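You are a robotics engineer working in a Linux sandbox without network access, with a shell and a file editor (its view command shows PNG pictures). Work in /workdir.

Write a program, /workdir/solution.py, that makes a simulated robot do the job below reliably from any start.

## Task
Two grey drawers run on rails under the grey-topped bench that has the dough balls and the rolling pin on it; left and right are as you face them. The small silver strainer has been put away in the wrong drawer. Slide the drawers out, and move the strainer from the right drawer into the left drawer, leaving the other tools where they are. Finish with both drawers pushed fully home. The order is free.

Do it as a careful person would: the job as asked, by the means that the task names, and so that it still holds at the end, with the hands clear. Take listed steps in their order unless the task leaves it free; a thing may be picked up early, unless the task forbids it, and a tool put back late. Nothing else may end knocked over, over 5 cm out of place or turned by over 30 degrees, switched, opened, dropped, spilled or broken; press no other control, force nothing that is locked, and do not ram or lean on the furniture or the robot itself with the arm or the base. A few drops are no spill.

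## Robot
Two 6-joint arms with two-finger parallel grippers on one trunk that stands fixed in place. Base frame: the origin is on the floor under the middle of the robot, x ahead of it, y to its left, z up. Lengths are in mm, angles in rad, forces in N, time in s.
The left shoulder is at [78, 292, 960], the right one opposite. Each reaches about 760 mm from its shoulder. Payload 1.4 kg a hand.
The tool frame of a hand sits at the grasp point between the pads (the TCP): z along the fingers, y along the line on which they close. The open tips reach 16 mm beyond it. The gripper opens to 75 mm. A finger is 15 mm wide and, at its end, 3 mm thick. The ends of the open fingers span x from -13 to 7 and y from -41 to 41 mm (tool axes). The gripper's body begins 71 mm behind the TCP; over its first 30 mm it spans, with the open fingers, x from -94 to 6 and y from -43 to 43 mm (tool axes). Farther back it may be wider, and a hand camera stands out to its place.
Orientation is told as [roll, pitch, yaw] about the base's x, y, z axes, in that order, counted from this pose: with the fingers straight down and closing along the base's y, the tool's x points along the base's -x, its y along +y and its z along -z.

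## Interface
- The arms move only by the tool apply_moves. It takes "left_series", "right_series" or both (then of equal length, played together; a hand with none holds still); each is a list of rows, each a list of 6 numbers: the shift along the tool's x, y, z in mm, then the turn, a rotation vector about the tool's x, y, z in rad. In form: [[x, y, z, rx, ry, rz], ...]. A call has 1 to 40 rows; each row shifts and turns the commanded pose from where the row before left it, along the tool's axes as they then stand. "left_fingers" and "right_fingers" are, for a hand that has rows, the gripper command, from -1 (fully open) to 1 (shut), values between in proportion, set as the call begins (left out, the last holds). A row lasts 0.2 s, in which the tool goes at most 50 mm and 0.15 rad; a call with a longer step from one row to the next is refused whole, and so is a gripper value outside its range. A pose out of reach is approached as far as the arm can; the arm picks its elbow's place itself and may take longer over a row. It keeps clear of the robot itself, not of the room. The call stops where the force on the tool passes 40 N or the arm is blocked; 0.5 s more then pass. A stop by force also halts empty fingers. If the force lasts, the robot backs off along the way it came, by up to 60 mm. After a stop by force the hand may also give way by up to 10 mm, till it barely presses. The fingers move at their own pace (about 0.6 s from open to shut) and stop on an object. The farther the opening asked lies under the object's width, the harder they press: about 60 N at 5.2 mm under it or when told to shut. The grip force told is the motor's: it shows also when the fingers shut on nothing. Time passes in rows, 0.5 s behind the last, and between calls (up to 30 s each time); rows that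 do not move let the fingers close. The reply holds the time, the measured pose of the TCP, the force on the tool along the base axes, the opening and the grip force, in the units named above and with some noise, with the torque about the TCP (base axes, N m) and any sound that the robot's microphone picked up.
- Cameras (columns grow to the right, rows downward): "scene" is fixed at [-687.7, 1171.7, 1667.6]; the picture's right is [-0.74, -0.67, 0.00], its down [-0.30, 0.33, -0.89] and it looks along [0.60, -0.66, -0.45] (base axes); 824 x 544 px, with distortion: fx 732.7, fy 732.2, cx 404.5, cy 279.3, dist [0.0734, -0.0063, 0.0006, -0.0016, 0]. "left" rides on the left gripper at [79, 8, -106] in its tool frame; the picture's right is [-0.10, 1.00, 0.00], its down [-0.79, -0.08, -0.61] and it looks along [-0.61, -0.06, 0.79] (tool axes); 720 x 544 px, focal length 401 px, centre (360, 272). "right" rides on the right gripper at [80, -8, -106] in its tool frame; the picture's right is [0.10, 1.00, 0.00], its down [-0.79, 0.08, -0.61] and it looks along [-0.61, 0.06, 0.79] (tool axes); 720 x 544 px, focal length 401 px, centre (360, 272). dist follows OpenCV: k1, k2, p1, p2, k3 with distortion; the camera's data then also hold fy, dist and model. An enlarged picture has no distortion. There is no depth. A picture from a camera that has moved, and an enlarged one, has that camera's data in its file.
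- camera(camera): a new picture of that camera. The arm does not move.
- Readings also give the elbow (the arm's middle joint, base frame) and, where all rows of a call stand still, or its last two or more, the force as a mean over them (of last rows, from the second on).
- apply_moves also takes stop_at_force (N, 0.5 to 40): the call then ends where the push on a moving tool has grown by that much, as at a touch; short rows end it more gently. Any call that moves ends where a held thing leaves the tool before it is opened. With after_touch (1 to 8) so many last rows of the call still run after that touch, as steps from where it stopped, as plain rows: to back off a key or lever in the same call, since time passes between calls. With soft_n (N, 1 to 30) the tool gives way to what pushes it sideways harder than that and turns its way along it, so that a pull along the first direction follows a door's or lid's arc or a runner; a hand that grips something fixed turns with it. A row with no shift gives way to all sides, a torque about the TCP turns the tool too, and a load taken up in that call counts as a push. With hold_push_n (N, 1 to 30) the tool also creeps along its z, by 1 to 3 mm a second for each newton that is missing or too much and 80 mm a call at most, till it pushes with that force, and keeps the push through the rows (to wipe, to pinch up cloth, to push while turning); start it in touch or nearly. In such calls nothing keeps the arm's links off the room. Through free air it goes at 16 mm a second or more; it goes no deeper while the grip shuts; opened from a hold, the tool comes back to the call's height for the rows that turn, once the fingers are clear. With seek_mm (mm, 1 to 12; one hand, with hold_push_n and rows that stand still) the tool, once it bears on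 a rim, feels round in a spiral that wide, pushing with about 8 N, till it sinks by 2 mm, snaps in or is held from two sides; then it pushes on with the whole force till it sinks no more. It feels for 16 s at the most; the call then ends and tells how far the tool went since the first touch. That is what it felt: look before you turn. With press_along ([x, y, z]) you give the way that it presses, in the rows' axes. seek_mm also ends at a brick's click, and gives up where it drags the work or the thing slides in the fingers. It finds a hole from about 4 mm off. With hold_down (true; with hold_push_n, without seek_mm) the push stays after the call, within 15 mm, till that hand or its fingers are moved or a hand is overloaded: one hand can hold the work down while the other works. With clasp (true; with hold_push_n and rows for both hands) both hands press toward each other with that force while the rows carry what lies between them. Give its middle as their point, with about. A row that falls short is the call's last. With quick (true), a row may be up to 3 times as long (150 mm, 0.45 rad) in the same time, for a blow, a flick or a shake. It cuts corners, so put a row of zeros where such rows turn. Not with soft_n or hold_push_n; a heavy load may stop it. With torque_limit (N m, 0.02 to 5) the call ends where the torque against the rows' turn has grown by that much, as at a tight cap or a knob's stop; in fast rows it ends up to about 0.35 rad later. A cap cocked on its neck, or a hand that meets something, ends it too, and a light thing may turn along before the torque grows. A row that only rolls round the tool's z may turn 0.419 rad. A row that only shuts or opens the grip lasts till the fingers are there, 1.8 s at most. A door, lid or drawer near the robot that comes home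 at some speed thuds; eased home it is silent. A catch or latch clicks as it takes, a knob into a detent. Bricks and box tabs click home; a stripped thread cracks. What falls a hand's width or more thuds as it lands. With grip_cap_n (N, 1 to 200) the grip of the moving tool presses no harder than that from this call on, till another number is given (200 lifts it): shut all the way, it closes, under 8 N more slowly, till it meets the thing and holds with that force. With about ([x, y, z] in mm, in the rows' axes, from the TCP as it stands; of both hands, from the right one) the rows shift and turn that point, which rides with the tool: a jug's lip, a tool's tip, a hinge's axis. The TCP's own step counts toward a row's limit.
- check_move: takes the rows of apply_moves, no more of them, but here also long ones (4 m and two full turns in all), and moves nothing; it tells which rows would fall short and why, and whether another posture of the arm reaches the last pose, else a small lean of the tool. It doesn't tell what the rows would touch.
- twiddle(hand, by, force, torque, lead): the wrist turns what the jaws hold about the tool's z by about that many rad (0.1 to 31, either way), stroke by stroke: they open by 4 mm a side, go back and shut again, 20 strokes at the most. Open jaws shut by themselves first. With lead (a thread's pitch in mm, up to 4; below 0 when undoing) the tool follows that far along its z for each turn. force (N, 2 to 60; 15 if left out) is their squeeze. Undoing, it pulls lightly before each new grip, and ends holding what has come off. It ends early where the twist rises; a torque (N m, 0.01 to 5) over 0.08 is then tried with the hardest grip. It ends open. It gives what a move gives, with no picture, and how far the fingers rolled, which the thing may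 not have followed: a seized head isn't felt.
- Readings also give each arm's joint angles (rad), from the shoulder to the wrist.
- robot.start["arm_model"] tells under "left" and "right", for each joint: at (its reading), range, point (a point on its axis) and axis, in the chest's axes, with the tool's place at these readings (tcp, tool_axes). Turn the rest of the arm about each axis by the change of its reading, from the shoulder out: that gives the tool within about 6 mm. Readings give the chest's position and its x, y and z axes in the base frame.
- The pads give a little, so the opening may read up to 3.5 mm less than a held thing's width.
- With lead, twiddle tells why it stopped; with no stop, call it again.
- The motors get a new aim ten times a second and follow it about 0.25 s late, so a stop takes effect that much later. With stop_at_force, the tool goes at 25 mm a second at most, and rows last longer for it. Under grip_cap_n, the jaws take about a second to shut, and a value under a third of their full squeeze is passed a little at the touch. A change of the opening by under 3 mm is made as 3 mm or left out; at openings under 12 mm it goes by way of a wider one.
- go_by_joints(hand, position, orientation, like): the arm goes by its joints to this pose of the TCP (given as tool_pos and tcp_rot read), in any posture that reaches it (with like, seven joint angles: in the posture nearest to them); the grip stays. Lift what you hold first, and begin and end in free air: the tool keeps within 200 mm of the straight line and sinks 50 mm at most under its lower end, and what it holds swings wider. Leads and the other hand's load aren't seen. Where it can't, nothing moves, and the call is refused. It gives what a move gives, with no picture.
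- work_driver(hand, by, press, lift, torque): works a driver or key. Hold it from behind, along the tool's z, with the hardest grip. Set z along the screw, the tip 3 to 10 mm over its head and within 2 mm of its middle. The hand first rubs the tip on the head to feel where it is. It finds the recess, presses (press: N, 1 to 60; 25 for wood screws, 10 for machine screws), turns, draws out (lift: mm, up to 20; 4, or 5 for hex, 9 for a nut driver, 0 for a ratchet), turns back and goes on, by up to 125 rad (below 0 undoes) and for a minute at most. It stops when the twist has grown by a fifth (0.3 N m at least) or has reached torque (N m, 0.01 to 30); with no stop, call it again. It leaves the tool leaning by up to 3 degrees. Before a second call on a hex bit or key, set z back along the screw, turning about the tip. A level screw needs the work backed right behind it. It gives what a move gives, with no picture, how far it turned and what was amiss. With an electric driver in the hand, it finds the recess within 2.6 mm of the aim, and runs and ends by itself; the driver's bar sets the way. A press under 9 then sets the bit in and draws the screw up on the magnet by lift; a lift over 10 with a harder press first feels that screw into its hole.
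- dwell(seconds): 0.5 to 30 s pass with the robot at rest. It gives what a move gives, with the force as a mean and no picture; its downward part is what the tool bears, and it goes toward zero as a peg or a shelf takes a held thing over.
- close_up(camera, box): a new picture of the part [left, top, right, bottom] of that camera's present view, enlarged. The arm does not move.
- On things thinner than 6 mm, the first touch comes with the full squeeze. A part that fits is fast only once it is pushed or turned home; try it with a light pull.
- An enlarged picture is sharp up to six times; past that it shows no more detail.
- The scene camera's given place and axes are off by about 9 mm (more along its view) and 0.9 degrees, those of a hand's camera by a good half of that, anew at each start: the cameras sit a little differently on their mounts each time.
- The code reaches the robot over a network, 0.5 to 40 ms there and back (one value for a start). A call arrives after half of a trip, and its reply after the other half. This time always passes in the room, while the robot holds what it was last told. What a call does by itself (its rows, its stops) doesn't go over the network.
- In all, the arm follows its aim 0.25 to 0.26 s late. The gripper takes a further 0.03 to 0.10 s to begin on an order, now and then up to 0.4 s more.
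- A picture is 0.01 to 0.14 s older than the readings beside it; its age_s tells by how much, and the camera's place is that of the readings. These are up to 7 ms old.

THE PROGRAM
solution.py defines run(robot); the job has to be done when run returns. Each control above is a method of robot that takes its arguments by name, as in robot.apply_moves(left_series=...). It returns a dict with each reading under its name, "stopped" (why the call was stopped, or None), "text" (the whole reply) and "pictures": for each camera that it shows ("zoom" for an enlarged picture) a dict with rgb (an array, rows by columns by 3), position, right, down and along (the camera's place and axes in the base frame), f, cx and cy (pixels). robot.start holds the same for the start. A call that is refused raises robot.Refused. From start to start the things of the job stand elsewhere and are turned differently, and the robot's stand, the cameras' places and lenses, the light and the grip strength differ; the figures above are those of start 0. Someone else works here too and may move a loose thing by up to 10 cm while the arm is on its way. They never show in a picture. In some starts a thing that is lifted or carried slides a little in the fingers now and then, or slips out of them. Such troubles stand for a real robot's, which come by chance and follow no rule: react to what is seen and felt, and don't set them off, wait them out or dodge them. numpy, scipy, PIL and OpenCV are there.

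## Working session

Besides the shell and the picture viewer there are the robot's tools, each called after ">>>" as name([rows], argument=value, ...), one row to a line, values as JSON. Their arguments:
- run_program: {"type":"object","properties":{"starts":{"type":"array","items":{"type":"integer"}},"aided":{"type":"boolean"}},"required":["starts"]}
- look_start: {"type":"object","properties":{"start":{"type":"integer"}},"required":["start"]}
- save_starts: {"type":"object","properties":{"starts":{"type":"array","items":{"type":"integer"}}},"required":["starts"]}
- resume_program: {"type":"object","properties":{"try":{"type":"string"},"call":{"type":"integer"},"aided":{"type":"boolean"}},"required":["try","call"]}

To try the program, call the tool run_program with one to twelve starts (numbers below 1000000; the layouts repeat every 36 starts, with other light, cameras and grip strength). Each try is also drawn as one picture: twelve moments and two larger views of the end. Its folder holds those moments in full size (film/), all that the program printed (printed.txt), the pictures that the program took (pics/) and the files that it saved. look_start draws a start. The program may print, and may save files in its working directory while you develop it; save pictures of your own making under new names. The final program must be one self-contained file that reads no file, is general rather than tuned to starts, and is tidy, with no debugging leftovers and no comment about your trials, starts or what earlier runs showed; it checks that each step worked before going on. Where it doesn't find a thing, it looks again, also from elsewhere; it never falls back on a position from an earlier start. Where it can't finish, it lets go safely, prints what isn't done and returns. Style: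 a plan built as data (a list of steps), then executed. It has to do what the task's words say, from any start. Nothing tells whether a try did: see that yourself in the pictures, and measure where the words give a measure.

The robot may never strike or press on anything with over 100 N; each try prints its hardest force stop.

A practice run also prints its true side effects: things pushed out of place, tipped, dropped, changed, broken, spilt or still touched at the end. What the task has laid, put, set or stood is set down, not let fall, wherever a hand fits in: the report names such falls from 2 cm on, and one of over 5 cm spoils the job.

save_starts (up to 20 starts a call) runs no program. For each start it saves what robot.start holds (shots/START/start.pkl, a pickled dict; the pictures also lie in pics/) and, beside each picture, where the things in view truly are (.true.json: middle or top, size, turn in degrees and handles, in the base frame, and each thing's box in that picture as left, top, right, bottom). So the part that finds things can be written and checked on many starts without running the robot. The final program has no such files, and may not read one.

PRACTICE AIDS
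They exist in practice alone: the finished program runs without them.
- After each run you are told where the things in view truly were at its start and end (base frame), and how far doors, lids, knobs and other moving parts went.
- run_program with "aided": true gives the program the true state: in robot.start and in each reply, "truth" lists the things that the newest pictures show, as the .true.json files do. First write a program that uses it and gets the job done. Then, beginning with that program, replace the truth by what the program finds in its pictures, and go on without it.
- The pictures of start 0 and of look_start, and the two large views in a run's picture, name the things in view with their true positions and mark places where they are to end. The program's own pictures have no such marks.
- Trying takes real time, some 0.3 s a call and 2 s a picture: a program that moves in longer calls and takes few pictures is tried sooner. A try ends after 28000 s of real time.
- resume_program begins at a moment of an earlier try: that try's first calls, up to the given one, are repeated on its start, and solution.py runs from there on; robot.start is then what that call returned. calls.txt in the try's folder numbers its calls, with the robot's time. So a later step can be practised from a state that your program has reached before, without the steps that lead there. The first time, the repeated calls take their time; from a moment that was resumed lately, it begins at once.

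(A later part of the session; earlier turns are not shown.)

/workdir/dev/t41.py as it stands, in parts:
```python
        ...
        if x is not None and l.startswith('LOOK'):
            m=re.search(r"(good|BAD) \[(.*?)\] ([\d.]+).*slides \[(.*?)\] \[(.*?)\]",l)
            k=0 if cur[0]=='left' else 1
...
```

>>> run_program(starts=[1020,1021,1022,1023,1024,1025,1026,1027,1028,1029,1030,1031], aided=true)

```text
start 1020: the program ran to its end; ended at 1044 s after 981 calls; force stops 7, the hardest at 48 N; side effects: none; picture: runs/023_start1020/film.png
truly, at the start (base frame, mm): right shaping bench drawer middle [690.0, -80.0, 723.0], slid to 0.0 (shut 0.0, open 320.0); left shaping bench drawer middle [690.0, 280.0, 723.0], slid to 0.0 (shut 0.0, open 320.0); rolling pin middle [640.0, 430.0, 908.0], turned -90.0 degrees; flour bowl middle [700.0, -180.0, 915.0], turned -180.0 degrees; dough ball middle [720.0, 100.0, 899.0]; dough in a tub middle [750.0, -450.0, 907.0], turned 180.0 degrees; dough tub middle [750.0, -450.0, 944.0], turned -90.0 degrees; dough tub lid middle [750.0, -450.0, 1003.0], turned -90.0 degrees; pastry brush middle [770.0, 500.0, 886.0], turned -100.0 degrees; whisk middle [772.0, 280.0, 723.0], turned 179.0 degrees; dough ball middle [830.0, 200.0, 899.0]
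truly, at the end (base frame, mm): right shaping bench drawer middle [445.0, -80.0, 723.0], slid to 245.1 (shut 0.0, open 320.0); left shaping bench drawer middle [435.0, 280.0, 723.0], slid to 254.5 (shut 0.0, open 320.0); tea strainer middle [527.0, -49.0, 720.0], turned -25.0 degrees; left shaping bench drawer inside top [518.0, 280.0, 696.0], turned -90.0 degrees; rolling pin middle [640.0, 430.0, 908.0], turned -90.0 degrees; wooden spatula middle [518.0, 380.0, 702.0], turned -178.0 degrees; whisk middle [518.0, 280.0, 723.0], turned 179.0 degrees
truly, parts that move: right shaping bench drawer slides from 0 (shut) to 320 (open) mm: 0 at the start, 0 to 245.1 on the way, 245.1 at the end; left shaping bench drawer slides from 0 (shut) to 320 (open) mm: 0 at the start, 0 to 254.5 on the way, 254.5 at the end
Trying to move the strainer into the left drawer: the left arm was stopped: stopped in row 1 (left hand): the force on the tool passed its limit at 40 N (the readings are from after the stop); the commanded pose is now the measured one
Trying to move the strainer into the left drawer: the left arm was stopped: stopped in row 3 (left hand): the force on the tool passed its limit at 40 N (the readings are from after the stop); the commanded pose is now the measured one
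Trying to move the strainer into the left drawer: the right arm was stopped: stopped in row 3 (right hand): the force on the tool passed its limit at 43 N (the readings are from after the stop); the commanded pose is now the measured one
Trying to move the strainer into the left drawer: the left arm was stopped: stopped in row 2 (left hand): the force on the tool passed its limit at 48 N (the readings are from after the stop); the commanded pose is now the measured one
Trying to move the strainer into the left drawer: the strainer was missed
Trying to move the strainer into the left drawer: the right arm was stopped: stopped in row 3 (right hand): the force on the tool passed its limit at 40 N (the readings are from after the stop); the commanded pose is now the measured one
Trying to move the strainer into the left drawer: the left arm was stopped: stopped in row 1 (left hand): the force on the tool passed its limit at 40 N (the readings are from after the stop); the commanded pose is now the measured one
Trying to move the strainer into the left drawer: the left arm was stopped: stopped in row 1 (left hand): the force on the tool passed its limit at 41 N (the readings are from after the stop); the commanded pose is now the measured one
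Not done: move the strainer into the left drawer; push the left drawer home; push the right drawer home; take the hands clear

start 1021: the program ran to its end; ended at 578 s after 665 calls; force stops 0; side effects: none; picture: runs/023_start1021/film.png
truly, at the start (base frame, mm): right shaping bench drawer middle [740.0, -180.0, 723.0], slid to 0.0 (shut 0.0, open 320.0); left shaping bench drawer middle [740.0, 180.0, 723.0], slid to 0.0 (shut 0.0, open 320.0); rolling pin middle [690.0, 330.0, 908.0], turned -90.0 degrees; flour bowl middle [750.0, -280.0, 915.0], turned -180.0 degrees; pastry brush middle [820.0, 400.0, 886.0], turned -100.0 degrees
truly, at the end (base frame, mm): right shaping bench drawer middle [740.0, -180.0, 723.0], slid to 0.0 (shut 0.0, open 320.0); left shaping bench drawer middle [740.0, 180.0, 723.0], slid to 0.0 (shut 0.0, open 320.0)
truly, parts that move: right shaping bench drawer slides from 0 (shut) to 320 (open) mm: 0 at the start, 0 to 315.9 on the way, 0 at the end; left shaping bench drawer slides from 0 (shut) to 320 (open) mm: 0 at the start, 0 to 314.8 on the way, 0 at the end
The strainer lies in the left drawer, and both drawers are home.

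start 1022: the program ran to its end; ended at 475 s after 530 calls; force stops 0; side effects: none; picture: runs/023_start1022/film.png
truly, at the start (base frame, mm): right shaping bench drawer middle [690.0, -130.0, 723.0], slid to 0.0 (shut 0.0, open 320.0); left shaping bench drawer middle [690.0, 230.0, 723.0], slid to 0.0 (shut 0.0, open 320.0); tea strainer middle [745.0, -130.0, 720.0], turned -178.0 degrees; rolling pin middle [640.0, 380.0, 908.0], turned -90.0 degrees; flour bowl middle [700.0, -230.0, 915.0], turned -180.0 degrees; pastry brush middle [770.0, 450.0, 886.0], turned -100.0 degrees; dough in a tub middle [750.0, -500.0, 907.0], turned 180.0 degrees; dough tub middle [750.0, -500.0, 944.0], turned -90.0 degrees; dough ball middle [720.0, 50.0, 899.0]; wooden spatula middle [772.0, 330.0, 702.0], turned -178.0 degrees; dough tub lid middle [750.0, -500.0, 1003.0], turned -90.0 degrees; whisk middle [772.0, 230.0, 723.0], turned 179.0 degrees
truly, at the end (base frame, mm): right shaping bench drawer middle [690.0, -130.0, 723.0], slid to 0.0 (shut 0.0, open 320.0); left shaping bench drawer middle [690.0, 230.0, 723.0], slid to 0.0 (shut 0.0, open 320.0); rolling pin middle [640.0, 380.0, 908.0], turned -90.0 degrees
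truly, parts that move: right shaping bench drawer slides from 0 (shut) to 320 (open) mm: 0 at the start, 0 to 270.7 on the way, 0 at the end; left shaping bench drawer slides from 0 (shut) to 320 (open) mm: 0 at the start, 0 to 262.6 on the way, 0 at the end
The strainer lies in the left drawer, and both drawers are home.

start 1023: the program ran to its end; ended at 438 s after 480 calls; force stops 0; side effects: none; picture: runs/023_start1023/film.png
truly, at the start (base frame, mm): right shaping bench drawer middle [790.0, -80.0, 723.0], slid to 0.0 (shut 0.0, open 320.0); left shaping bench drawer middle [790.0, 280.0, 723.0], slid to 0.0 (shut 0.0, open 320.0); left shaping bench drawer inside top [872.0, 280.0, 696.0], turned -90.0 degrees; rolling pin middle [740.0, 430.0, 908.0], turned -90.0 degrees; flour bowl middle [800.0, -180.0, 915.0], turned -180.0 degrees
truly, at the end (base frame, mm): right shaping bench drawer middle [790.0, -80.0, 723.0], slid to 0.0 (shut 0.0, open 320.0); left shaping bench drawer middle [790.0, 280.0, 723.0], slid to 0.0 (shut 0.0, open 320.0)
truly, parts that move: right shaping bench drawer slides from 0 (shut) to 320 (open) mm: 0 at the start, 0 to 312.3 on the way, 0 at the end; left shaping bench drawer slides from 0 (shut) to 320 (open) mm: 0 at the start, 0 to 319.7 on the way, 0 at the end
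The strainer lies in the left drawer, and both drawers are home.

start 1024: the program ran to its end; ended at 465 s after 532 calls; force stops 0; side effects: none; picture: runs/023_start1024/film.png
truly, at the start (base frame, mm): right shaping bench drawer middle [690.0, -130.0, 723.0], slid to 0.0 (shut 0.0, open 320.0); left shaping bench drawer middle [690.0, 230.0, 723.0], slid to 0.0 (shut 0.0, open 320.0); rolling pin middle [640.0, 380.0, 908.0], turned -90.0 degrees; flour bowl middle [700.0, -230.0, 915.0], turned -180.0 degrees; pastry brush middle [770.0, 450.0, 886.0], turned -100.0 degrees; dough ball middle [720.0, 50.0, 899.0]; dough in a tub middle [750.0, -500.0, 907.0], turned 180.0 degrees; dough tub middle [750.0, -500.0, 944.0], turned -90.0 degrees; potato masher middle [772.0, -186.0, 726.0], turned -178.0 degrees; dough tub lid middle [750.0, -500.0, 1003.0], turned -90.0 degrees; whisk middle [772.0, 230.0, 723.0], turned 179.0 degrees
truly, at the end (base frame, mm): right shaping bench drawer middle [690.0, -130.0, 723.0], slid to 0.0 (shut 0.0, open 320.0); left shaping bench drawer middle [690.0, 230.0, 723.0], slid to 0.0 (shut 0.0, open 320.0); tea strainer middle [672.0, 303.0, 720.0], turned -21.0 degrees; rolling pin middle [640.0, 380.0, 908.0], turned -90.0 degrees
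truly, parts that move: right shaping bench drawer slides from 0 (shut) to 320 (open) mm: 0 at the start, 0 to 274.3 on the way, 0 at the end; left shaping bench drawer slides from 0 (shut) to 320 (open) mm: 0 at the start, 0 to 268.4 on the way, 0 at the end
The strainer lies in the left drawer, and both drawers are home.

start 1025: the program ran to its end; ended at 477 s after 508 calls; force stops 0; side effects: none; picture: runs/023_start1025/film.png
truly, at the start (base frame, mm): right shaping bench drawer middle [740.0, -180.0, 723.0], slid to 0.0 (shut 0.0, open 320.0); left shaping bench drawer middle [740.0, 180.0, 723.0], slid to 0.0 (shut 0.0, open 320.0); tea strainer middle [800.0, -180.0, 720.0], turned -178.0 degrees; rolling pin middle [690.0, 330.0, 908.0], turned -90.0 degrees; flour bowl middle [750.0, -280.0, 915.0], turned -180.0 degrees; pastry brush middle [820.0, 400.0, 886.0], turned -100.0 degrees
truly, at the end (base frame, mm): right shaping bench drawer middle [740.0, -180.0, 723.0], slid to 0.0 (shut 0.0, open 320.0); left shaping bench drawer middle [740.0, 180.0, 723.0], slid to 0.0 (shut 0.0, open 320.0); rolling pin middle [690.0, 330.0, 908.0], turned -90.0 degrees
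truly, parts that move: right shaping bench drawer slides from 0 (shut) to 320 (open) mm: 0 at the start, 0 to 310.4 on the way, 0 at the end; left shaping bench drawer slides from 0 (shut) to 320 (open) mm: 0 at the start, 0 to 309.9 on the way, 0 at the end
The strainer lies in the left drawer, and both drawers are home.

start 1026: the program ran to its end; ended at 568 s after 629 calls; force stops 0; side effects: none; picture: runs/023_start1026/film.png
truly, at the start (base frame, mm): right shaping bench drawer middle [840.0, -230.0, 723.0], slid to 0.0 (shut 0.0, open 320.0); left shaping bench drawer middle [840.0, 130.0, 723.0], slid to 0.0 (shut 0.0, open 320.0); tea strainer middle [887.0, -225.0, 720.0], turned 5.0 degrees; rolling pin middle [790.0, 280.0, 908.0], turned -90.0 degrees
truly, at the end (base frame, mm): right shaping bench drawer middle [840.0, -230.0, 723.0], slid to 0.0 (shut 0.0, open 320.0); left shaping bench drawer middle [840.0, 130.0, 723.0], slid to 0.0 (shut 0.0, open 320.0); tea strainer middle [842.0, 70.0, 727.0], turned 175.0 degrees
truly, parts that move: right shaping bench drawer slides from 0 (shut) to 320 (open) mm: 0 at the start, 0 to 312.1 on the way, 0 at the end; left shaping bench drawer slides from 0 (shut) to 320 (open) mm: 0 at the start, 0 to 318.9 on the way, 0 at the end
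The strainer lies in the left drawer, and both drawers are home.

start 1027: the program ran to its end; ended at 462 s after 503 calls; force stops 0; side effects: none; picture: runs/023_start1027/film.png
truly, at the start (base frame, mm): right shaping bench drawer middle [790.0, -180.0, 723.0], slid to 0.0 (shut 0.0, open 320.0); left shaping bench drawer middle [790.0, 180.0, 723.0], slid to 0.0 (shut 0.0, open 320.0); tea strainer middle [844.0, -180.0, 720.0], turned -178.0 degrees; rolling pin middle [740.0, 330.0, 908.0], turned -90.0 degrees; flour bowl middle [800.0, -280.0, 915.0], turned -180.0 degrees
truly, at the end (base frame, mm): right shaping bench drawer middle [790.0, -180.0, 723.0], slid to 0.1 (shut 0.0, open 320.0); left shaping bench drawer middle [790.0, 180.0, 723.0], slid to 0.0 (shut 0.0, open 320.0)
truly, parts that move: right shaping bench drawer slides from 0 (shut) to 320 (open) mm: 0 at the start, 0 to 320 on the way, 0.1 at the end; left shaping bench drawer slides from 0 (shut) to 320 (open) mm: 0 at the start, 0 to 316.7 on the way, 0 at the end
The strainer lies in the left drawer, and both drawers are home.

start 1028: the program ran to its end; ended at 467 s after 517 calls; force stops 2, the hardest at 40 N; side effects: none; picture: runs/023_start1028/film.png
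truly, at the start (base frame, mm): right shaping bench drawer middle [840.0, -230.0, 723.0], slid to 0.0 (shut 0.0, open 320.0); left shaping bench drawer middle [840.0, 130.0, 723.0], slid to 0.0 (shut 0.0, open 320.0)
truly, at the end (base frame, mm): right shaping bench drawer middle [840.0, -230.0, 723.0], slid to 0.0 (shut 0.0, open 320.0); left shaping bench drawer middle [840.0, 130.0, 723.0], slid to 0.0 (shut 0.0, open 320.0); tea strainer middle [821.0, 188.0, 720.0], turned 10.0 degrees
truly, parts that move: right shaping bench drawer slides from 0 (shut) to 320 (open) mm: 0 at the start, 0 to 317.3 on the way, 0 at the end; left shaping bench drawer slides from 0 (shut) to 320 (open) mm: 0 at the start, 0 to 316.4 on the way, 0 at the end
Trying to push the right drawer home: the right arm was stopped: stopped in row 6 (right hand): the force on the tool passed its limit at 40 N (the readings are from after the stop); the commanded pose is now the measured one
Trying to push the right drawer home: the right arm was stopped: stopped in row 6 (right hand): the force on the tool passed its limit at 40 N (the readings are from after the stop); the commanded pose is now the measured one
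The strainer lies in the left drawer, and both drawers are home.

start 1029: the program ran to its end; ended at 446 s after 471 calls; force stops 0; side effects: none; picture: runs/023_start1029/film.png
truly, at the start (base frame, mm): right shaping bench drawer middle [790.0, -130.0, 723.0], slid to 0.0 (shut 0.0, open 320.0); left shaping bench drawer middle [790.0, 230.0, 723.0], slid to 0.0 (shut 0.0, open 320.0); tea strainer middle [913.0, -130.0, 720.0], turned -178.0 degrees; left shaping bench drawer inside top [872.0, 230.0, 696.0], turned -90.0 degrees; rolling pin middle [740.0, 380.0, 908.0], turned -90.0 degrees; flour bowl middle [800.0, -230.0, 915.0], turned -180.0 degrees
truly, at the end (base frame, mm): right shaping bench drawer middle [790.0, -130.0, 723.0], slid to 0.0 (shut 0.0, open 320.0); left shaping bench drawer middle [790.0, 230.0, 723.0], slid to 0.0 (shut 0.0, open 320.0); tea strainer middle [789.0, 199.0, 720.0], turned -174.0 degrees
truly, parts that move: right shaping bench drawer slides from 0 (shut) to 320 (open) mm: 0 at the start, 0 to 307.7 on the way, 0 at the end; left shaping bench drawer slides from 0 (shut) to 320 (open) mm: 0 at the start, 0 to 317.4 on the way, 0 at the end
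The strainer lies in the left drawer, and both drawers are home.

start 1030: the program ran to its end; ended at 497 s after 540 calls; force stops 0; side effects: none; picture: runs/023_start1030/film.png
truly, at the start (base frame, mm): right shaping bench drawer middle [740.0, -130.0, 723.0], slid to 0.0 (shut 0.0, open 320.0); left shaping bench drawer middle [740.0, 230.0, 723.0], slid to 0.0 (shut 0.0, open 320.0); tea strainer middle [822.0, -101.0, 720.0], turned -178.0 degrees; rolling pin middle [690.0, 380.0, 908.0], turned -90.0 degrees; flour bowl middle [750.0, -230.0, 915.0], turned -180.0 degrees; pastry brush middle [820.0, 450.0, 886.0], turned -100.0 degrees; dough ball middle [770.0, 50.0, 899.0]
truly, at the end (base frame, mm): right shaping bench drawer middle [740.0, -130.0, 723.0], slid to 0.0 (shut 0.0, open 320.0); left shaping bench drawer middle [740.0, 230.0, 723.0], slid to 0.1 (shut 0.0, open 320.0); rolling pin middle [690.0, 380.0, 908.0], turned -90.0 degrees
truly, parts that move: right shaping bench drawer slides from 0 (shut) to 320 (open) mm: 0 at the start, 0 to 316.8 on the way, 0 at the end; left shaping bench drawer slides from 0 (shut) to 320 (open) mm: 0 at the start, 0 to 306.8 on the way, 0.1 at the end
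The strainer lies in the left drawer, and both drawers are home.

start 1031: the program ran to its end; ended at 466 s after 546 calls; force stops 0; side effects: none; picture: runs/023_start1031/film.png
truly, at the start (base frame, mm): right shaping bench drawer middle [690.0, -80.0, 723.0], slid to 0.0 (shut 0.0, open 320.0); left shaping bench drawer middle [690.0, 280.0, 723.0], slid to 0.0 (shut 0.0, open 320.0); rolling pin middle [640.0, 430.0, 908.0], turned -90.0 degrees; flour bowl middle [700.0, -180.0, 915.0], turned -180.0 degrees; dough ball middle [720.0, 100.0, 899.0]; dough in a tub middle [750.0, -450.0, 907.0], turned 180.0 degrees; dough tub middle [750.0, -450.0, 944.0], turned -90.0 degrees; dough tub lid middle [750.0, -450.0, 1003.0], turned -90.0 degrees; wooden spatula middle [772.0, 380.0, 702.0], turned -178.0 degrees; dough ball middle [830.0, 200.0, 899.0]
truly, at the end (base frame, mm): right shaping bench drawer middle [690.0, -80.0, 723.0], slid to 0.0 (shut 0.0, open 320.0); left shaping bench drawer middle [690.0, 280.0, 723.0], slid to 0.1 (shut 0.0, open 320.0); rolling pin middle [640.0, 430.0, 908.0], turned -90.0 degrees
truly, parts that move: right shaping bench drawer slides from 0 (shut) to 320 (open) mm: 0 at the start, 0 to 253.5 on the way, 0 at the end; left shaping bench drawer slides from 0 (shut) to 320 (open) mm: 0 at the start, 0 to 256.1 on the way, 0.1 at the end
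The strainer lies in the left drawer, and both drawers are home.
```

```bash
cd /workdir/runs/023_start1020; grep -n "MOUNT\|BENCH\|STROKE\|TRANSFER\|TROUBLE\|SHORT\|PEEK\|DRAG" log.txt | cut -c1-190 | grep -v "TROUBLE in \(command\|follow\|sight\)"; echo; awk '/TRANSFER/{n++} n==1' log.txt | head -60 | cut -c1-170
```

```text
5:MOUNT [ 7.9 -1.1 -7.6]
10:MOUNT [ 5.3 -5.3 -3.8]
19:BENCH [524.1  99.8   0. ] [ 0.   0.  -0.2]
22:STROKE right 320.0 ('right', array([90., 45.,  0.]), 110.65625) 0.8s
39:DRAG (array([-1., -0., -0.]), np.float64(110.10342050892073)) {'to_stop': np.False_} stopped False [-109.6 -176.6  749.2]
43:STROKE right 320.0 ('right', array([90., 10.,  0.]), 272.08268155850897) 0.5s
59:  SHORT
61:DRAG (array([-1., -0., -0.]), np.float64(164.3325789621287)) {'to_stop': np.False_} stopped False [-243.3 -177.1  750.5]
65:STROKE right 320.0 None 0.2s
66:STROKE left 320.0 ('left', array([-90.,  40.,   0.]), 100.6875) 0.7s
85:DRAG (array([-1., -0., -0.]), np.float64(100.77370182470358)) {'to_stop': np.False_} stopped False [-95.7 177.6 748.7]
89:STROKE left 320.0 ('left', array([-90.,   5.,   0.]), 281.2382327667051) 0.5s
105:  SHORT
107:DRAG (array([-1., -0., -0.]), np.float64(183.44338606793832)) {'to_stop': np.False_} stopped False [-255.5  177.7  749.6]
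111:STROKE left 320.0 None 0.1s
144:TRANSFER 16.88 left width 14 [-59.    2.6   5.8] z [ 4.2 -3.7 -8.3] out [-85.   0.  70.] to [-154.9   68.   731. ] -90 in [ 0.  0. 70.] 12.8s
159:PEEK 27 [0.8 2.1 1.8] [ 1.4  1.3 -0.2] 0.33 0.47 [254.5, 245.1] [514.0, -64.0, 720.0] 3.0 3 [694.0, 745.0]
170:PEEK 28 [ 2.1  1.2 -0.4] [0.8 0.5 0.8] 0.64 0.75 [254.5, 245.1] [514.0, -64.0, 720.0] 3.0 3 [694.0, 745.0]
180:TROUBLE in run_rows the left arm was stopped: stopped in row 1 (left hand): the force on the tool passed its limit at 40 N (the readings are from after the stop); the commanded pose is n
181:TROUBLE in set_fingers the left arm was stopped: stopped in row 1 (left hand): the force on the tool passed its limit at 40 N (the readings are from after the stop); the commanded pose i
226:TRANSFER 27.69 left width 14 [-59.5   0.8   6. ] z [ 5.  -1.2 -8.6] out [-50.   0.  70.] to [-137.7 -276.   730. ] -90 in [ 0.  0. 70.] 13.6s
241:PEEK 39 [ 2.  -1.1  3.6] [ 0.7 -2.  -2. ] 0.72 0.76 [254.5, 245.1] [520.0, -85.0, 720.0] 5.0 3 [694.0, 745.0]
249:PEEK 40 [ 0.6  1.1 -1.6] [ 0.5 -0.2 -1.5] 0.64 0.71 [254.5, 245.1] [520.0, -85.0, 720.0] 5.0 3 [694.0, 745.0]
253:TROUBLE in run_rows the left arm was stopped: stopped in row 3 (left hand): the force on the tool passed its limit at 40 N (the readings are from after the stop); the commanded pose is n
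298:TRANSFER 28.43 right width 14 [-59.5   0.    6.1] z [ 5.   0.  -8.7] out [-50.   0.  70.] to [   6.6 -196.   730. ] -40 in [-25.   0.  70.] 12.4s
310:PEEK 51 [ 2.6 -3.9  3.6] [ 1.  -0.2 -1.8] 0.72 0.74 [254.5, 245.1] [520.0, -85.0, 720.0] 5.0 3 [694.0, 745.0]
318:PEEK 52 [-0.9 -0.5 -1. ] [ 0.9 -1.2 -1.9] 0.66 0.75 [254.5, 245.1] [520.0, -85.0, 720.0] 5.0 3 [694.0, 745.0]
325:TROUBLE in run_rows the right arm was stopped: stopped in row 3 (right hand): the force on the tool passed its limit at 43 N (the readings are from after the stop); the commanded pose is
372:TRANSFER 27.48 left width 14 [-59.5   0.    6.1] z [ 5.   0.  -8.7] out [-50.   0.  70.] to [ -2. -92. 731.] 50 in [-25.   0.  70.] 12.0s
386:PEEK 63 [ 0.3 -9.2  2.9] [ 0.6 -2.6 -0.7] 0.73 0.76 [254.5, 245.1] [520.0, -85.0, 720.0] 5.0 3 [694.0, 745.0]
394:PEEK 64 [ 1.7  2.7 -3.1] [1.1 1.  0.3] 0.68 0.72 [254.5, 245.1] [520.0, -85.0, 720.0] 5.0 3 [694.0, 745.0]
403:TROUBLE in run_rows the left arm was stopped: stopped in row 2 (left hand): the force on the tool passed its limit at 48 N (the readings are from after the stop); the commanded pose is n
448:TRANSFER 29.11 left width 14 [-59.5   0.    6.1] z [ 5.   0.  -8.7] out [-50.   0.  70.] to [-137.7 -276.   730. ] -90 in [ 0.  0. 70.] 11.1s
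463:PEEK 75 [ 3.  -9.   2.8] [ 1.1 -0.8 -2.8] 0.74 0.75 [254.5, 245.1] [520.0, -85.0, 720.0] 5.0 3 [694.0, 745.0]
471:PEEK 76 [ 2.7  0.9 -3.4] [ 0.3  2.1 -2.1] 0.68 0.73 [254.5, 245.1] [520.0, -85.0, 720.0] 5.0 3 [694.0, 745.0]
525:TRANSFER 26.02 right width 14 [-77.   -0.9   6.3] z [ 4.2  1.3 -9. ] out [-85.   0.  70.] to [  22.3 -196.   730. ] -40 in [-50.   0.  70.] 11.4s
541:PEEK 88 [ 2.  -3.8  1.1] [-0.7  1.  -1.1] 0.53 0.64 [254.5, 245.1] [527.0, -49.0, 720.0] -25.0 3 [694.0, 745.0]
552:PEEK 89 [ 1.4 -0.7 -0.9] [-0.   0.1 -0.2] 0.66 0.75 [254.5, 245.1] [527.0, -49.0, 720.0] -25.0 3 [694.0, 745.0]
558:TROUBLE in run_rows the right arm was stopped: stopped in row 3 (right hand): the force on the tool passed its limit at 40 N (the readings are from after the stop); the commanded pose is
607:TRANSFER 25.01 left width 14 [-77.   -0.9   6.3] z [ 4.2  1.3 -9. ] out [-85.   0.  70.] to [  22.3 -196.   730. ] -40 in [-50.   0.  70.] 11.8s
622:PEEK 100 [0.7 1.6 2. ] [-0.8  0.2  0.9] 0.56 0.66 [254.5, 245.1] [527.0, -49.0, 720.0] -25.0 3 [694.0, 745.0]
633:PEEK 101 [0.8 1.1 0.8] [-0.3  0.6 -0.3] 0.60 0.77 [254.5, 245.1] [527.0, -49.0, 720.0] -25.0 3 [694.0, 745.0]
643:TROUBLE in run_rows the left arm was stopped: stopped in row 1 (left hand): the force on the tool passed its limit at 40 N (the readings are from after the stop); the commanded pose is n
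644:TROUBLE in set_fingers the left arm was stopped: stopped in row 1 (left hand): the force on the tool passed its limit at 40 N (the readings are from after the stop); the commanded pose i
689:TRANSFER 22.10 left width 14 [-77.   -0.9   6.3] z [ 4.2  1.3 -9. ] out [-85.   0.  70.] to [-155.1  292.   730. ] 90 in [ 0.  0. 70.] 11.8s
704:PEEK 112 [ 0.8 -0.3  0.9] [0.2 2.2 1.3] 0.58 0.67 [254.5, 245.1] [527.0, -49.0, 720.0] -25.0 3 [694.0, 745.0]
715:PEEK 113 [ 1.3  2.4 -0.6] [-0.4  0.7 -0.5] 0.61 0.77 [254.5, 245.1] [527.0, -49.0, 720.0] -25.0 3 [694.0, 745.0]
725:TROUBLE in run_rows the left arm was stopped: stopped in row 1 (left hand): the force on the tool passed its limit at 41 N (the readings are from after the stop); the commanded pose is n
726:TROUBLE in set_fingers the left arm was stopped: stopped in row 1 (left hand): the force on the tool passed its limit at 41 N (the readings are from after the stop); the commanded pose i

TRANSFER 16.88 left width 14 [-59.    2.6   5.8] z [ 4.2 -3.7 -8.3] out [-85.   0.  70.] to [-154.9   68.   731. ] -90 in [ 0.  0. 70.] 12.8s
  r 209.8 0 [-152.8 -248.2  928. ] lag [-1.1  0.2  0.2] [0.1 0.  0. ] F [2.8 0.4 0.3] op 75.0 0.1
  r 213.8 16 [-254.9 -531.4 1028.7] lag [-2.7  3.  -0.9] [ 0.1 -0.3 -0.3] F [ 0.3  1.6 -0.7] op 75.0 0.0
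  l 214.6 0 [-255.4  328.6 1032.8] lag [0.7 0.4 0.5] [ 0.  -0.1 -0.2] F [3.5 2.  1.6] op 75.0 0.1
  l 219.2 19 [-155.1  129.4  836.9] lag [-1.8  2.6  1.9] [ 0.6 -0.1  0.5] F [-3.6 -0.2 -0.5] op 75.0 0.0
LOOK 25 left good [33, 46, 61] 0.74 0.74 corr [2.6 3.6 1.6] [-0.3 -0.4 -0.5] off [-3.4 -6.  -3.6] slides [255.2 245.7] [254.5, 245.1] [514.0, -64.0, 720.0] 3.0 3 [694.0, 
  l 220.6 0 [-152.3  133.4  838.6] lag [0.2 0.4 0.1] [ 0. -0.  0.] F [-0.2  0.5 -0.5] op 75.0 0.1
  l 225.0 18 [-107.1 -159.9  837.2] lag [-0.4  2.5  3.6] [-0.4 -0.2 -0.5] F [-5.4  6.6  1. ] op 75.0 0.0
LOOK 26 left good [0, 0, 114] 0.83 0.83 corr [-2.7 -1.1 -4.8] [0.  0.9 0.8] off [-0.7 -4.9  1.2] slides [255.2 245.7] [254.5, 245.1] [514.0, -64.0, 720.0] 3.0 3 [694.0, 7
  l 227.3 4 [-109.4 -161.1  832.3] lag [-0.   2.4  3.5] [-0.2 -0.3 -0.1] F [-3.4  3.6  0.3] op 37.0 0.1
  l 228.3 2 [-108.8 -162.4  822.3] lag [-0.1  1.4  3.6] [-0.1 -0.1 -0.1] F [-1.9  2.2  1.7] op 37.0 0.1
  l 229.3 2 [-107.1 -164.1  813.5] lag [ 0.8 -0.5  5.1] [-0.1 -0.1 -0.4] F [0.2 0.6 3. ] op 37.0 0.1
  l 230.2 2 [-106.9 -164.   804. ] lag [ 0.9 -1.5  6.7] [-0.6 -0.3 -0.2] F [1.2 0.1 0.7] op 37.0 0.1
  l 231.2 2 [-106.5 -162.6  792.3] lag [ 0.9 -1.   6.4] [-0.3 -0.2 -0.4] F [0.5 0.6 1.8] op 37.0 0.0
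  follow miss [ 0.1 -0.2  0.6]
PEEK 27 [0.8 2.1 1.8] [ 1.4  1.3 -0.2] 0.33 0.47 [254.5, 245.1] [514.0, -64.0, 720.0] 3.0 3 [694.0, 745.0]
  SIGHT True [-0.7 -2.5 -3.1]
  l 232.6 2 [ -99.4 -162.5  782.5] lag [-2.   1.3  2.5] [ 0.1 -0.  -0.1] F [-1.3  1.2  0.5] op 37.0 0.0
  l 233.8 3 [ -85.7 -165.6  784.4] lag [-0.8 -0.8  4.9] [-0.4 -0.4 -0. ] F [-5.2  2.   2.2] op 37.0 0.1
  l 234.8 2 [ -75.3 -164.4  781. ] lag [-1.  -0.6  4.8] [-0.3 -0.4  0.1] F [-4.1  2.6  1.4] op 37.0 0.1
  l 235.8 2 [ -64.7 -164.7  779.1] lag [-1.2 -1.5  5.9] [-0.5 -0.4 -0.1] F [-5.2  3.   1.9] op 37.0 0.0
  l 236.7 2 [ -55.7 -166.2  777.1] lag [-3.  -3.8  7.4] [-0.8 -0.1 -0.3] F [-4.6  2.7  2.7] op 37.0 0.1
  l 237.9 3 [ -43.7 -165.5  774.9] lag [-2.9 -5.1  9.2] [-1.1 -0.1 -0.7] F [-3.6  2.9  4.1] op 37.0 0.1
  l 239.1 3 [ -32.1 -162.5  765.7] lag [-2.4 -3.9  4.3] [-0.6 -0.  -0.4] F [-3.9  3.1  1.7] op 37.0 0.0
  l 240.1 2 [ -26.  -160.   764.4] lag [-6.8 -1.6  3.6] [ 0.1  0.4 -0.3] F [-10.7   5.8   4.4] op 37.0 0.1
  follow miss [-4.3  2.4 -2.3]
PEEK 28 [ 2.1  1.2 -0.4] [0.8 0.5 0.8] 0.64 0.75 [254.5, 245.1] [514.0, -64.0, 720.0] 3.0 3 [694.0, 745.0]
  SIGHT True [-2.1 -0.5 -0.1]
  l 241.5 2 [ -29.9 -160.   762.3] lag [-15.    0.8  -0.8] [ 1.3  1.9 -0.4] F [-12.2   5.2   5. ] op 37.0 0.2
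  l 242.5 2 [ -26.8 -162.6  756.2] lag [-16.9  -0.3   0.6] [ 1.4  2.1 -1.1] F [-17.7  10.4   6.9] op 36.9 0.0
  l 243.4 2 [ -26.8 -167.3  750.8] lag [-19.9  -5.1   5.2] [ 1.4  2.  -2.2] F [-18.    9.9   8.2] op 36.9 0.0
  l 244.6 3 [ -24.8 -171.8  739.4] lag [-21.1 -12.6   6.7] [ 0.7  1.5 -3.9] F [-13.1   4.4   8.1] op 36.9 0.0
  l 245.8 3 [ -24.7 -172.   738.5] lag [-22.9 -18.4  18. ] [ 0.4  1.5 -4.7] F [-18.4   7.   12.4] op 36.7 0.0
  l 247.2 4 [ -24.4 -172.   737.5] lag [-22.8 -24.2  34.8] [-0.1  1.4 -5.8] F [-18.8   6.7  19.6] op 35.9 0.0
  follow miss [-2.8 -9.6 21.8]
  l 249.1 0 [ -20.7 -183.4  736.5] lag [-0.9 -1.   0.4] [-0.1 -0.  -0.1] F [ 0.7 -0.3  1. ] op 13.9 0.0
TROUBLE in run_rows the left arm was stopped: stopped in row 1 (left hand): the force on the tool passed its limit at 40 N (the readings are from after the stop); the com
TROUBLE in set_fingers the left arm was stopped: stopped in row 1 (left hand): the force on the tool passed its limit at 40 N (the readings are from after the stop); the 
  l 249.8 0 [ -20.9 -184.2  736.2] lag [-0.2 -0.8 -0.3] [-0.   0.  -0.1] F [ 0.5 -0.5 -0.1] op 13.9 0.1
  l 251.4 4 [ -25.6 -185.7  736.4] lag [-4.9 -2.3 -0.1] [-2.1  2.8  1. ] F [-1.7  1.9  1.5] op 23.0 0.0
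  l 252.4 2 [ -25.1 -172.4  740.2] lag [ -6.4  -0.6 -11.4] [-0.3  1.5 -0.6] F [ 0.7 -1.6 -4.6] op 25.8 0.1
  l 253.6 3 [ -28.6 -158.7  753.3] lag [-12.7   2.4 -20.3] [ 1.6  2.6 -1.4] F [ 4.3 -3.8 -5.8] op 25.8 0.1
  l 254.5 2 [ -30.9 -160.1  777.5] lag [-2.2  3.2 -9.1] [ 0.7  1.1 -0.4] F [ 5.3 -4.2 -2.6] op 25.8 0.1
  l 255.7 3 [ -52.  -161.7  781. ] lag [-1.6  2.9 -7.2] [ 0.7  0.6 -0.3] F [ 5.  -3.6 -1.6] op 25.8 0.1
  l 256.7 2 [ -71.2 -162.1  783.9] lag [-1.6  3.  -6.7] [ 0.7  0.6 -0.3] F [ 5.6 -5.4 -3.5] op 25.8 0.0
  l 257.7 2 [ -89.1 -163.1  788. ] lag [-1.6  2.2 -6.3] [ 0.7  0.6 -0.3] F [ 4.  -2.8 -2.1] op 25.8 0.1
  l 258.7 2 [-105.  -162.8  791.7] lag [-0.1  2.  -6.8] [ 0.7  0.5 -0.3] F [ 3.5 -2.1 -1.3] op 25.8 0.0
  l 259.6 2 [-104.7 -163.5  806.4] lag [ 1.2  1.  -6.1] [ 0.2  0.  -0.3] F [ 2.4 -1.7 -1.6] op 25.8 0.1
  l 260.6 2 [-107.7 -161.2  818.2] lag [-0.6  2.8 -7.9] [ 0.5  0.3 -0.4] F [ 2.6 -2.6 -3.2] op 25.8 0.0
  l 261.6 2 [-107.7 -161.6  831.5] lag [-1.2  3.1 -9.5] [ 0.7  0.4 -0.4] F [ 0.2  1.4 -3.6] op 25.8 0.1
  follow miss [-1.   0.9 -2.2]
  l 262.7 0 [-108.  -161.   830.6] lag [-0.3  0.6 -0.9] [ 0.   0.2 -0. ] F [ 0.5 -1.   0.2] op 25.8 0.0
  l 266.5 15 [-167.7  178.9  951.2] lag [-2.2 -1.1 -0.9] [-0.3 -0.2  0.2] F [-3.6  0.3  0.1] op 25.8 0.1
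  l 268.2 4 [-167.4  179.4  951.9] lag [-1.9 -0.6 -0.2] [-0.2 -0.2  0.2] F [-2.3 -0.6 -1.9] op 74.7 0.1
LOOK 29 left good [40, 11, 173] 0.90 0.90 corr [ 2.8 -2.8  6.1] [ 0.4 -1.  -0.4] off [-0.7  0.9 -1.6] slides [256.  245.7] [254.5, 245.1] [520.0, -85.0, 720.0] 5.0 3 [694
  l 269.8 0 [-164.6  176.3  957.9] lag [ 0.  -0.3  0. ] [-0.  -0.1  0.1] F [ 0.6 -0.2  0. ] op 74.7 0.1
  l 272.2 8 [-159.5  249.4  931.7] lag [ 0.4 -0.4  3.5] [ 0.3 -0.3  0. ] F [-1.8 -1.1  0. ] op 74.7 0.2
LOOK 30 left good [99, 24, 89] 0.84 0.84 corr [0.  0.2 0.6] [ 0.1 -0.4 -0.1] off [-0.7  0.7 -2.3] slides [255.8 245.7] [254.5, 245.1] [520.0, -85.0, 720.0] 5.0 3 [694.0, 
  l 273.7 0 [-159.4  249.5  932.5] lag [ 0.1 -0.1  0.1] [0. 0. 0.] F [ 0.4 -0.5  0.9] op 74.7 0.0
  l 275.9 7 [-95.  180.3 924.7] lag [-1.1  0.4  1.1] [-0.3 -0.1 -0.2] F [-1.5  1.2 -1.6] op 74.7 0.1
```

View /workdir/runs/023_start1020/film.png

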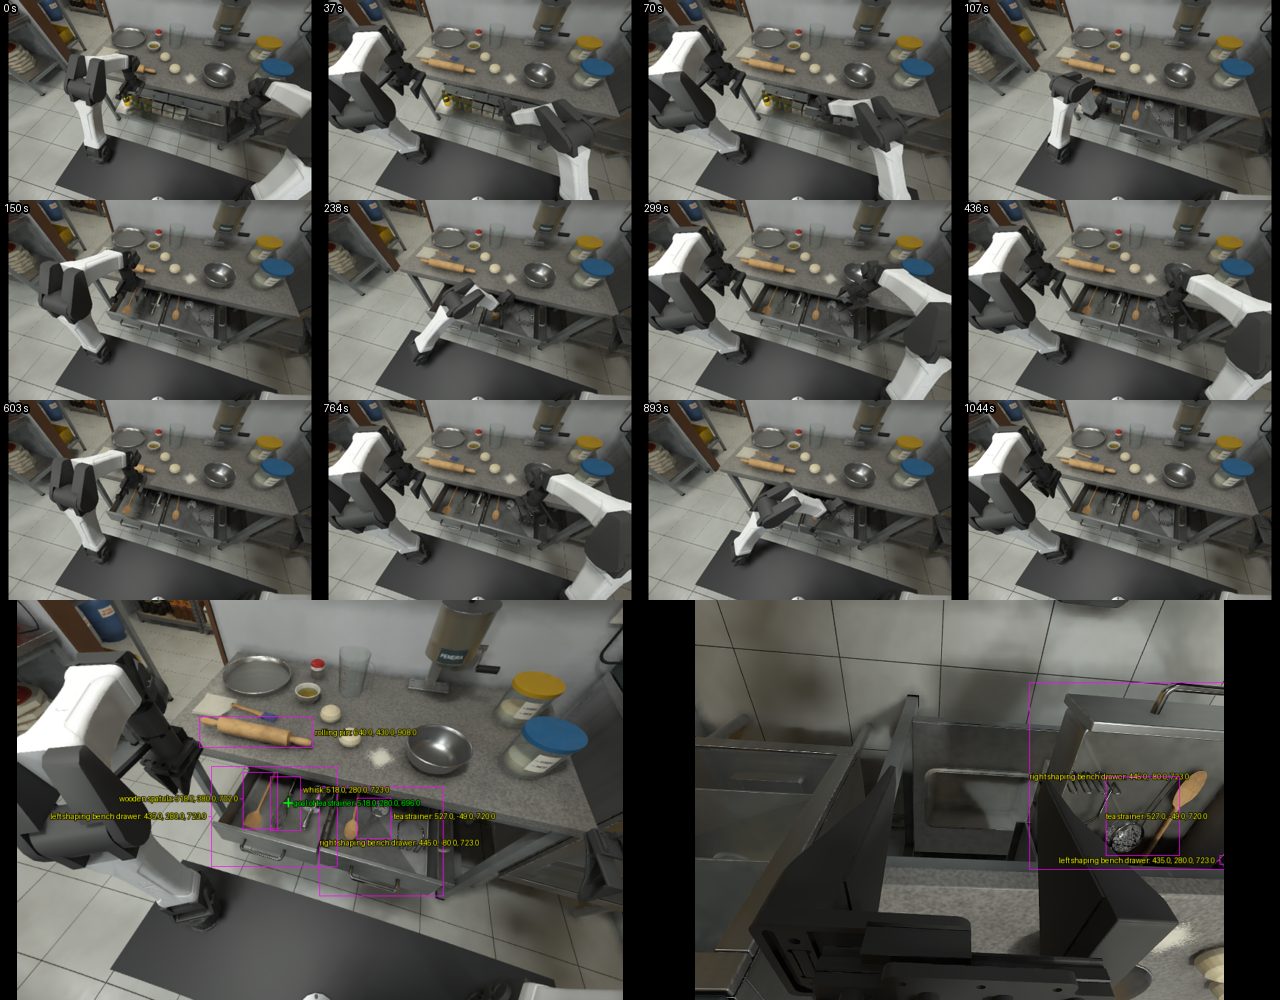

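```bash
cd /workdir/runs; for d in 0*_start12 0*_start48 0*_start84 0*_start120; do [ -f $d/log.txt ] && { echo $d; grep "STROKE right 320\|TRANSFER\|^STRAINER.*0\.[5-9]. [0-9.]*s$" $d/log.txt | cut -c1-170|head -8; }; done; grep "^STRAINER" 023_start1020/log.txt | head -4; grep "LOOK" 023_start1020/log.txt | sed -n 1,22p | sed 's/.*slides//' ; echo; grep -H TRANSFER 023_*/log.txt | grep -v start1020 | cut -c5-170
```

```text
007_start12
008_start12
011_start84
STROKE right 320.0 ('right', array([90., 35.,  0.]), 60.0) 1.0s
STROKE right 320.0 ('right', array([90., 10.,  0.]), 280.2199616028495) 0.7s
STROKE right 320.0 None 0.2s
STRAINER [19, 20, 21, 22] [  19.9 -162.5  730.3] 3 [13.4 -0.  55.7] [0.5 0.1] 0.74 0.74 1.8s
TRANSFER 2.66 left width 14 [-75.2   0.    6.9] z [ 1.7  0.  -9.8] out [-85.   0.  40.] to [-53.7 236.  730.4] -10 in [ 0.  0. 70.] 2.5s
STRAINER [28, 29, 30, 31] [-47.8 233.5 730.7] -11 [13.5  0.4 55.7] [1.  0.1] 0.67 0.72 1.9s
STRAINER [17, 18, 19, 20] [ 80.  244.7 730.2] -75 [13.6  0.3 55.7] [ 0.2 -0.1] 0.27 0.34 2.6s
STRAINER [17, 18, 19, 20] [103.7 242.1 697.4] 130 [  0.    0.1 -57.3] [-0.2 -0.2] 0.32 0.39 1.1s
STRAINER [21, 22, 23, 24] [  37.1 -162.4  729.9] 3 [13.5 -0.1 55.7] [-0.1 -0.1] 0.75 0.75 2.7s
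STRAINER [21, 22, 23, 24] [  57.  -160.9  705.1] -95 [  2.5 -12.2 -55.9] [0.5 0.3] 0.52 0.52 1.0s
 [0.  0.6] [0.0, 0.0] [759.0, -63.0, 720.0] 3.0 0 [696.0, 743.0]
 [  0.  109.2] [0.0, 107.3] [652.0, -64.0, 720.0] 3.0 3 [694.0, 745.0]
 [  0.  107.8] [0.0, 107.3] [652.0, -64.0, 720.0] 3.0 3 [694.0, 745.0]
 [  0.  244.6] [0.0, 245.1] [514.0, -64.0, 720.0] 3.0 3 [694.0, 745.0]
 [ -0.1 244.6] [0.0, 245.1] [514.0, -64.0, 720.0] 3.0 3 [694.0, 745.0]
 [ 97.1 244.6] [96.6, 245.1] [514.0, -64.0, 720.0] 3.0 3 [694.0, 745.0]
 [ 97.8 244.6] [96.6, 245.1] [514.0, -64.0, 720.0] 3.0 3 [694.0, 745.0]
 [255.4 244.6] [254.5, 245.1] [514.0, -64.0, 720.0] 3.0 3 [694.0, 745.0]
 [255.5 244.6] [254.5, 245.1] [514.0, -64.0, 720.0] 3.0 3 [694.0, 745.0]
 [256.2 246. ] [254.5, 245.1] [514.0, -64.0, 720.0] 3.0 3 [694.0, 745.0]
 [256.2 246. ] [254.5, 245.1] [514.0, -64.0, 720.0] 3.0 3 [694.0, 745.0]
 [256. 246.] [254.5, 245.1] [514.0, -64.0, 720.0] 3.0 3 [694.0, 745.0]
 [256.  246.2] [254.5, 245.1] [514.0, -64.0, 720.0] 3.0 3 [694.0, 745.0]
 [256.  245.9] [254.5, 245.1] [514.0, -64.0, 720.0] 3.0 3 [694.0, 745.0]
 [256.  245.9] [254.5, 245.1] [514.0, -64.0, 720.0] 3.0 3 [694.0, 745.0]
 [255.9 246. ] [254.5, 245.1] [514.0, -64.0, 720.0] 3.0 3 [694.0, 745.0]
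 [255.2 245.7] [254.5, 245.1] [514.0, -64.0, 720.0] 3.0 3 [694.0, 745.0]
 [255.2 245.7] [254.5, 245.1] [514.0, -64.0, 720.0] 3.0 3 [694.0, 745.0]
 [256.  245.7] [254.5, 245.1] [520.0, -85.0, 720.0] 5.0 3 [694.0, 745.0]
 [255.8 245.7] [254.5, 245.1] [520.0, -85.0, 720.0] 5.0 3 [694.0, 745.0]
 [255.8 245.7] [254.5, 245.1] [520.0, -85.0, 720.0] 5.0 3 [694.0, 745.0]
 [255.7 245.7] [254.5, 245.1] [520.0, -85.0, 720.0] 5.0 3 [694.0, 745.0]

start1021/log.txt:TRANSFER 4.45 right width 14 [-50.6  -0.    4.5] z [-7.7  0.  -6.4] out [-25.   0.  40.] to [-144.1 -140.   730. ] 130 in [-25.   0.  55.] 13.9s
start1021/log.txt:TRANSFER 1.76 left width 14 [-50.3  -0.    4. ] z [-8.2  0.  -5.7] out [ 0.  0. 70.] to [-120.5  236.   730. ] 170 in [ 0.  0. 70.] 6.1s
start1022/log.txt:TRANSFER 2.06 left width 4 [ 13.1 -31.2   3.6] z [-4.5  0.4 -8.9] out [-50.   0.  70.] to [-139.  252.  730.] 170 in [ 0.  0. 70.] 14.1s
start1023/log.txt:TRANSFER 3.35 left width 4 [ 14.3 -30.5   2.5] z [-7.7 -1.4 -6.3] out [-50.   0.  70.] to [-180.6  252.   730. ] 170 in [ 0.  0. 70.] 13.4s
start1024/log.txt:TRANSFER 2.35 left width 14 [-75.2   0.    6.9] z [ 1.7  0.  -9.8] out [ 0.  0. 70.] to [-72.5 236.  730. ] -20 in [ 0.  0. 70.] 13.6s
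start1025/log.txt:TRANSFER 2.61 right width 14 [-52.    0.8   5.7] z [-5.7 -1.1 -8.1] out [ 0.  0. 70.] to [-211.2   68.   730. ] -90 in [ 0.  0. 70.] 13.3s
start1026/log.txt:TRANSFER 4.19 right width 14 [-56.    1.    6.9] z [ 0.  -1.4 -9.9] out [-25.   0.  70.] to [-205.2 -196.   730. ] -80 in [ 0.  0. 70.] 12.9s
start1026/log.txt:TRANSFER 3.32 right width 4 [13.1 31.2  3.6] z [-4.5 -0.4 -8.9] out [ 0.  0. 70.] to [-203.3  124.   730. ] 180 in [ 0.  0. 70.] 13.3s
start1027/log.txt:TRANSFER 3.28 right width 4 [ 12.8 -30.5   3.7] z [-3.8 -1.4 -9.1] out [ 0.  0. 70.] to [-201.6  124.   730. ] 178 in [ 0.  0. 70.] 13.2s
start1028/log.txt:TRANSFER 5.20 right width 14 [-77.    0.    6.3] z [ 4.2  0.  -9.1] out [-50.   0.  70.] to [-121.1  236.   731.9] 0 in [ 0.  0. 70.] 13.1s
start1029/log.txt:TRANSFER 5.16 right width 4 [ 23.1 -23.7   3.2] z [-4.6 -3.9 -8. ] out [-50.   0.  70.] to [-201.5  124.   731. ] 180 in [ 0.  0. 70.] 14.0s
start1030/log.txt:TRANSFER 1.88 left width 4 [ 13.1 -31.2   3.6] z [-4.5  0.4 -8.9] out [-25.   0.  70.] to [-186.1  252.   730. ] 170 in [ 0.  0. 70.] 5.6s
start1031/log.txt:TRANSFER 2.80 left width 4 [ 23.5 -24.2   3.1] z [-5.7 -2.6 -7.8] out [-85.   0.  70.] to [-117.1  244.   730. ] 170 in [ 0.  0. 70.] 11.6s
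```

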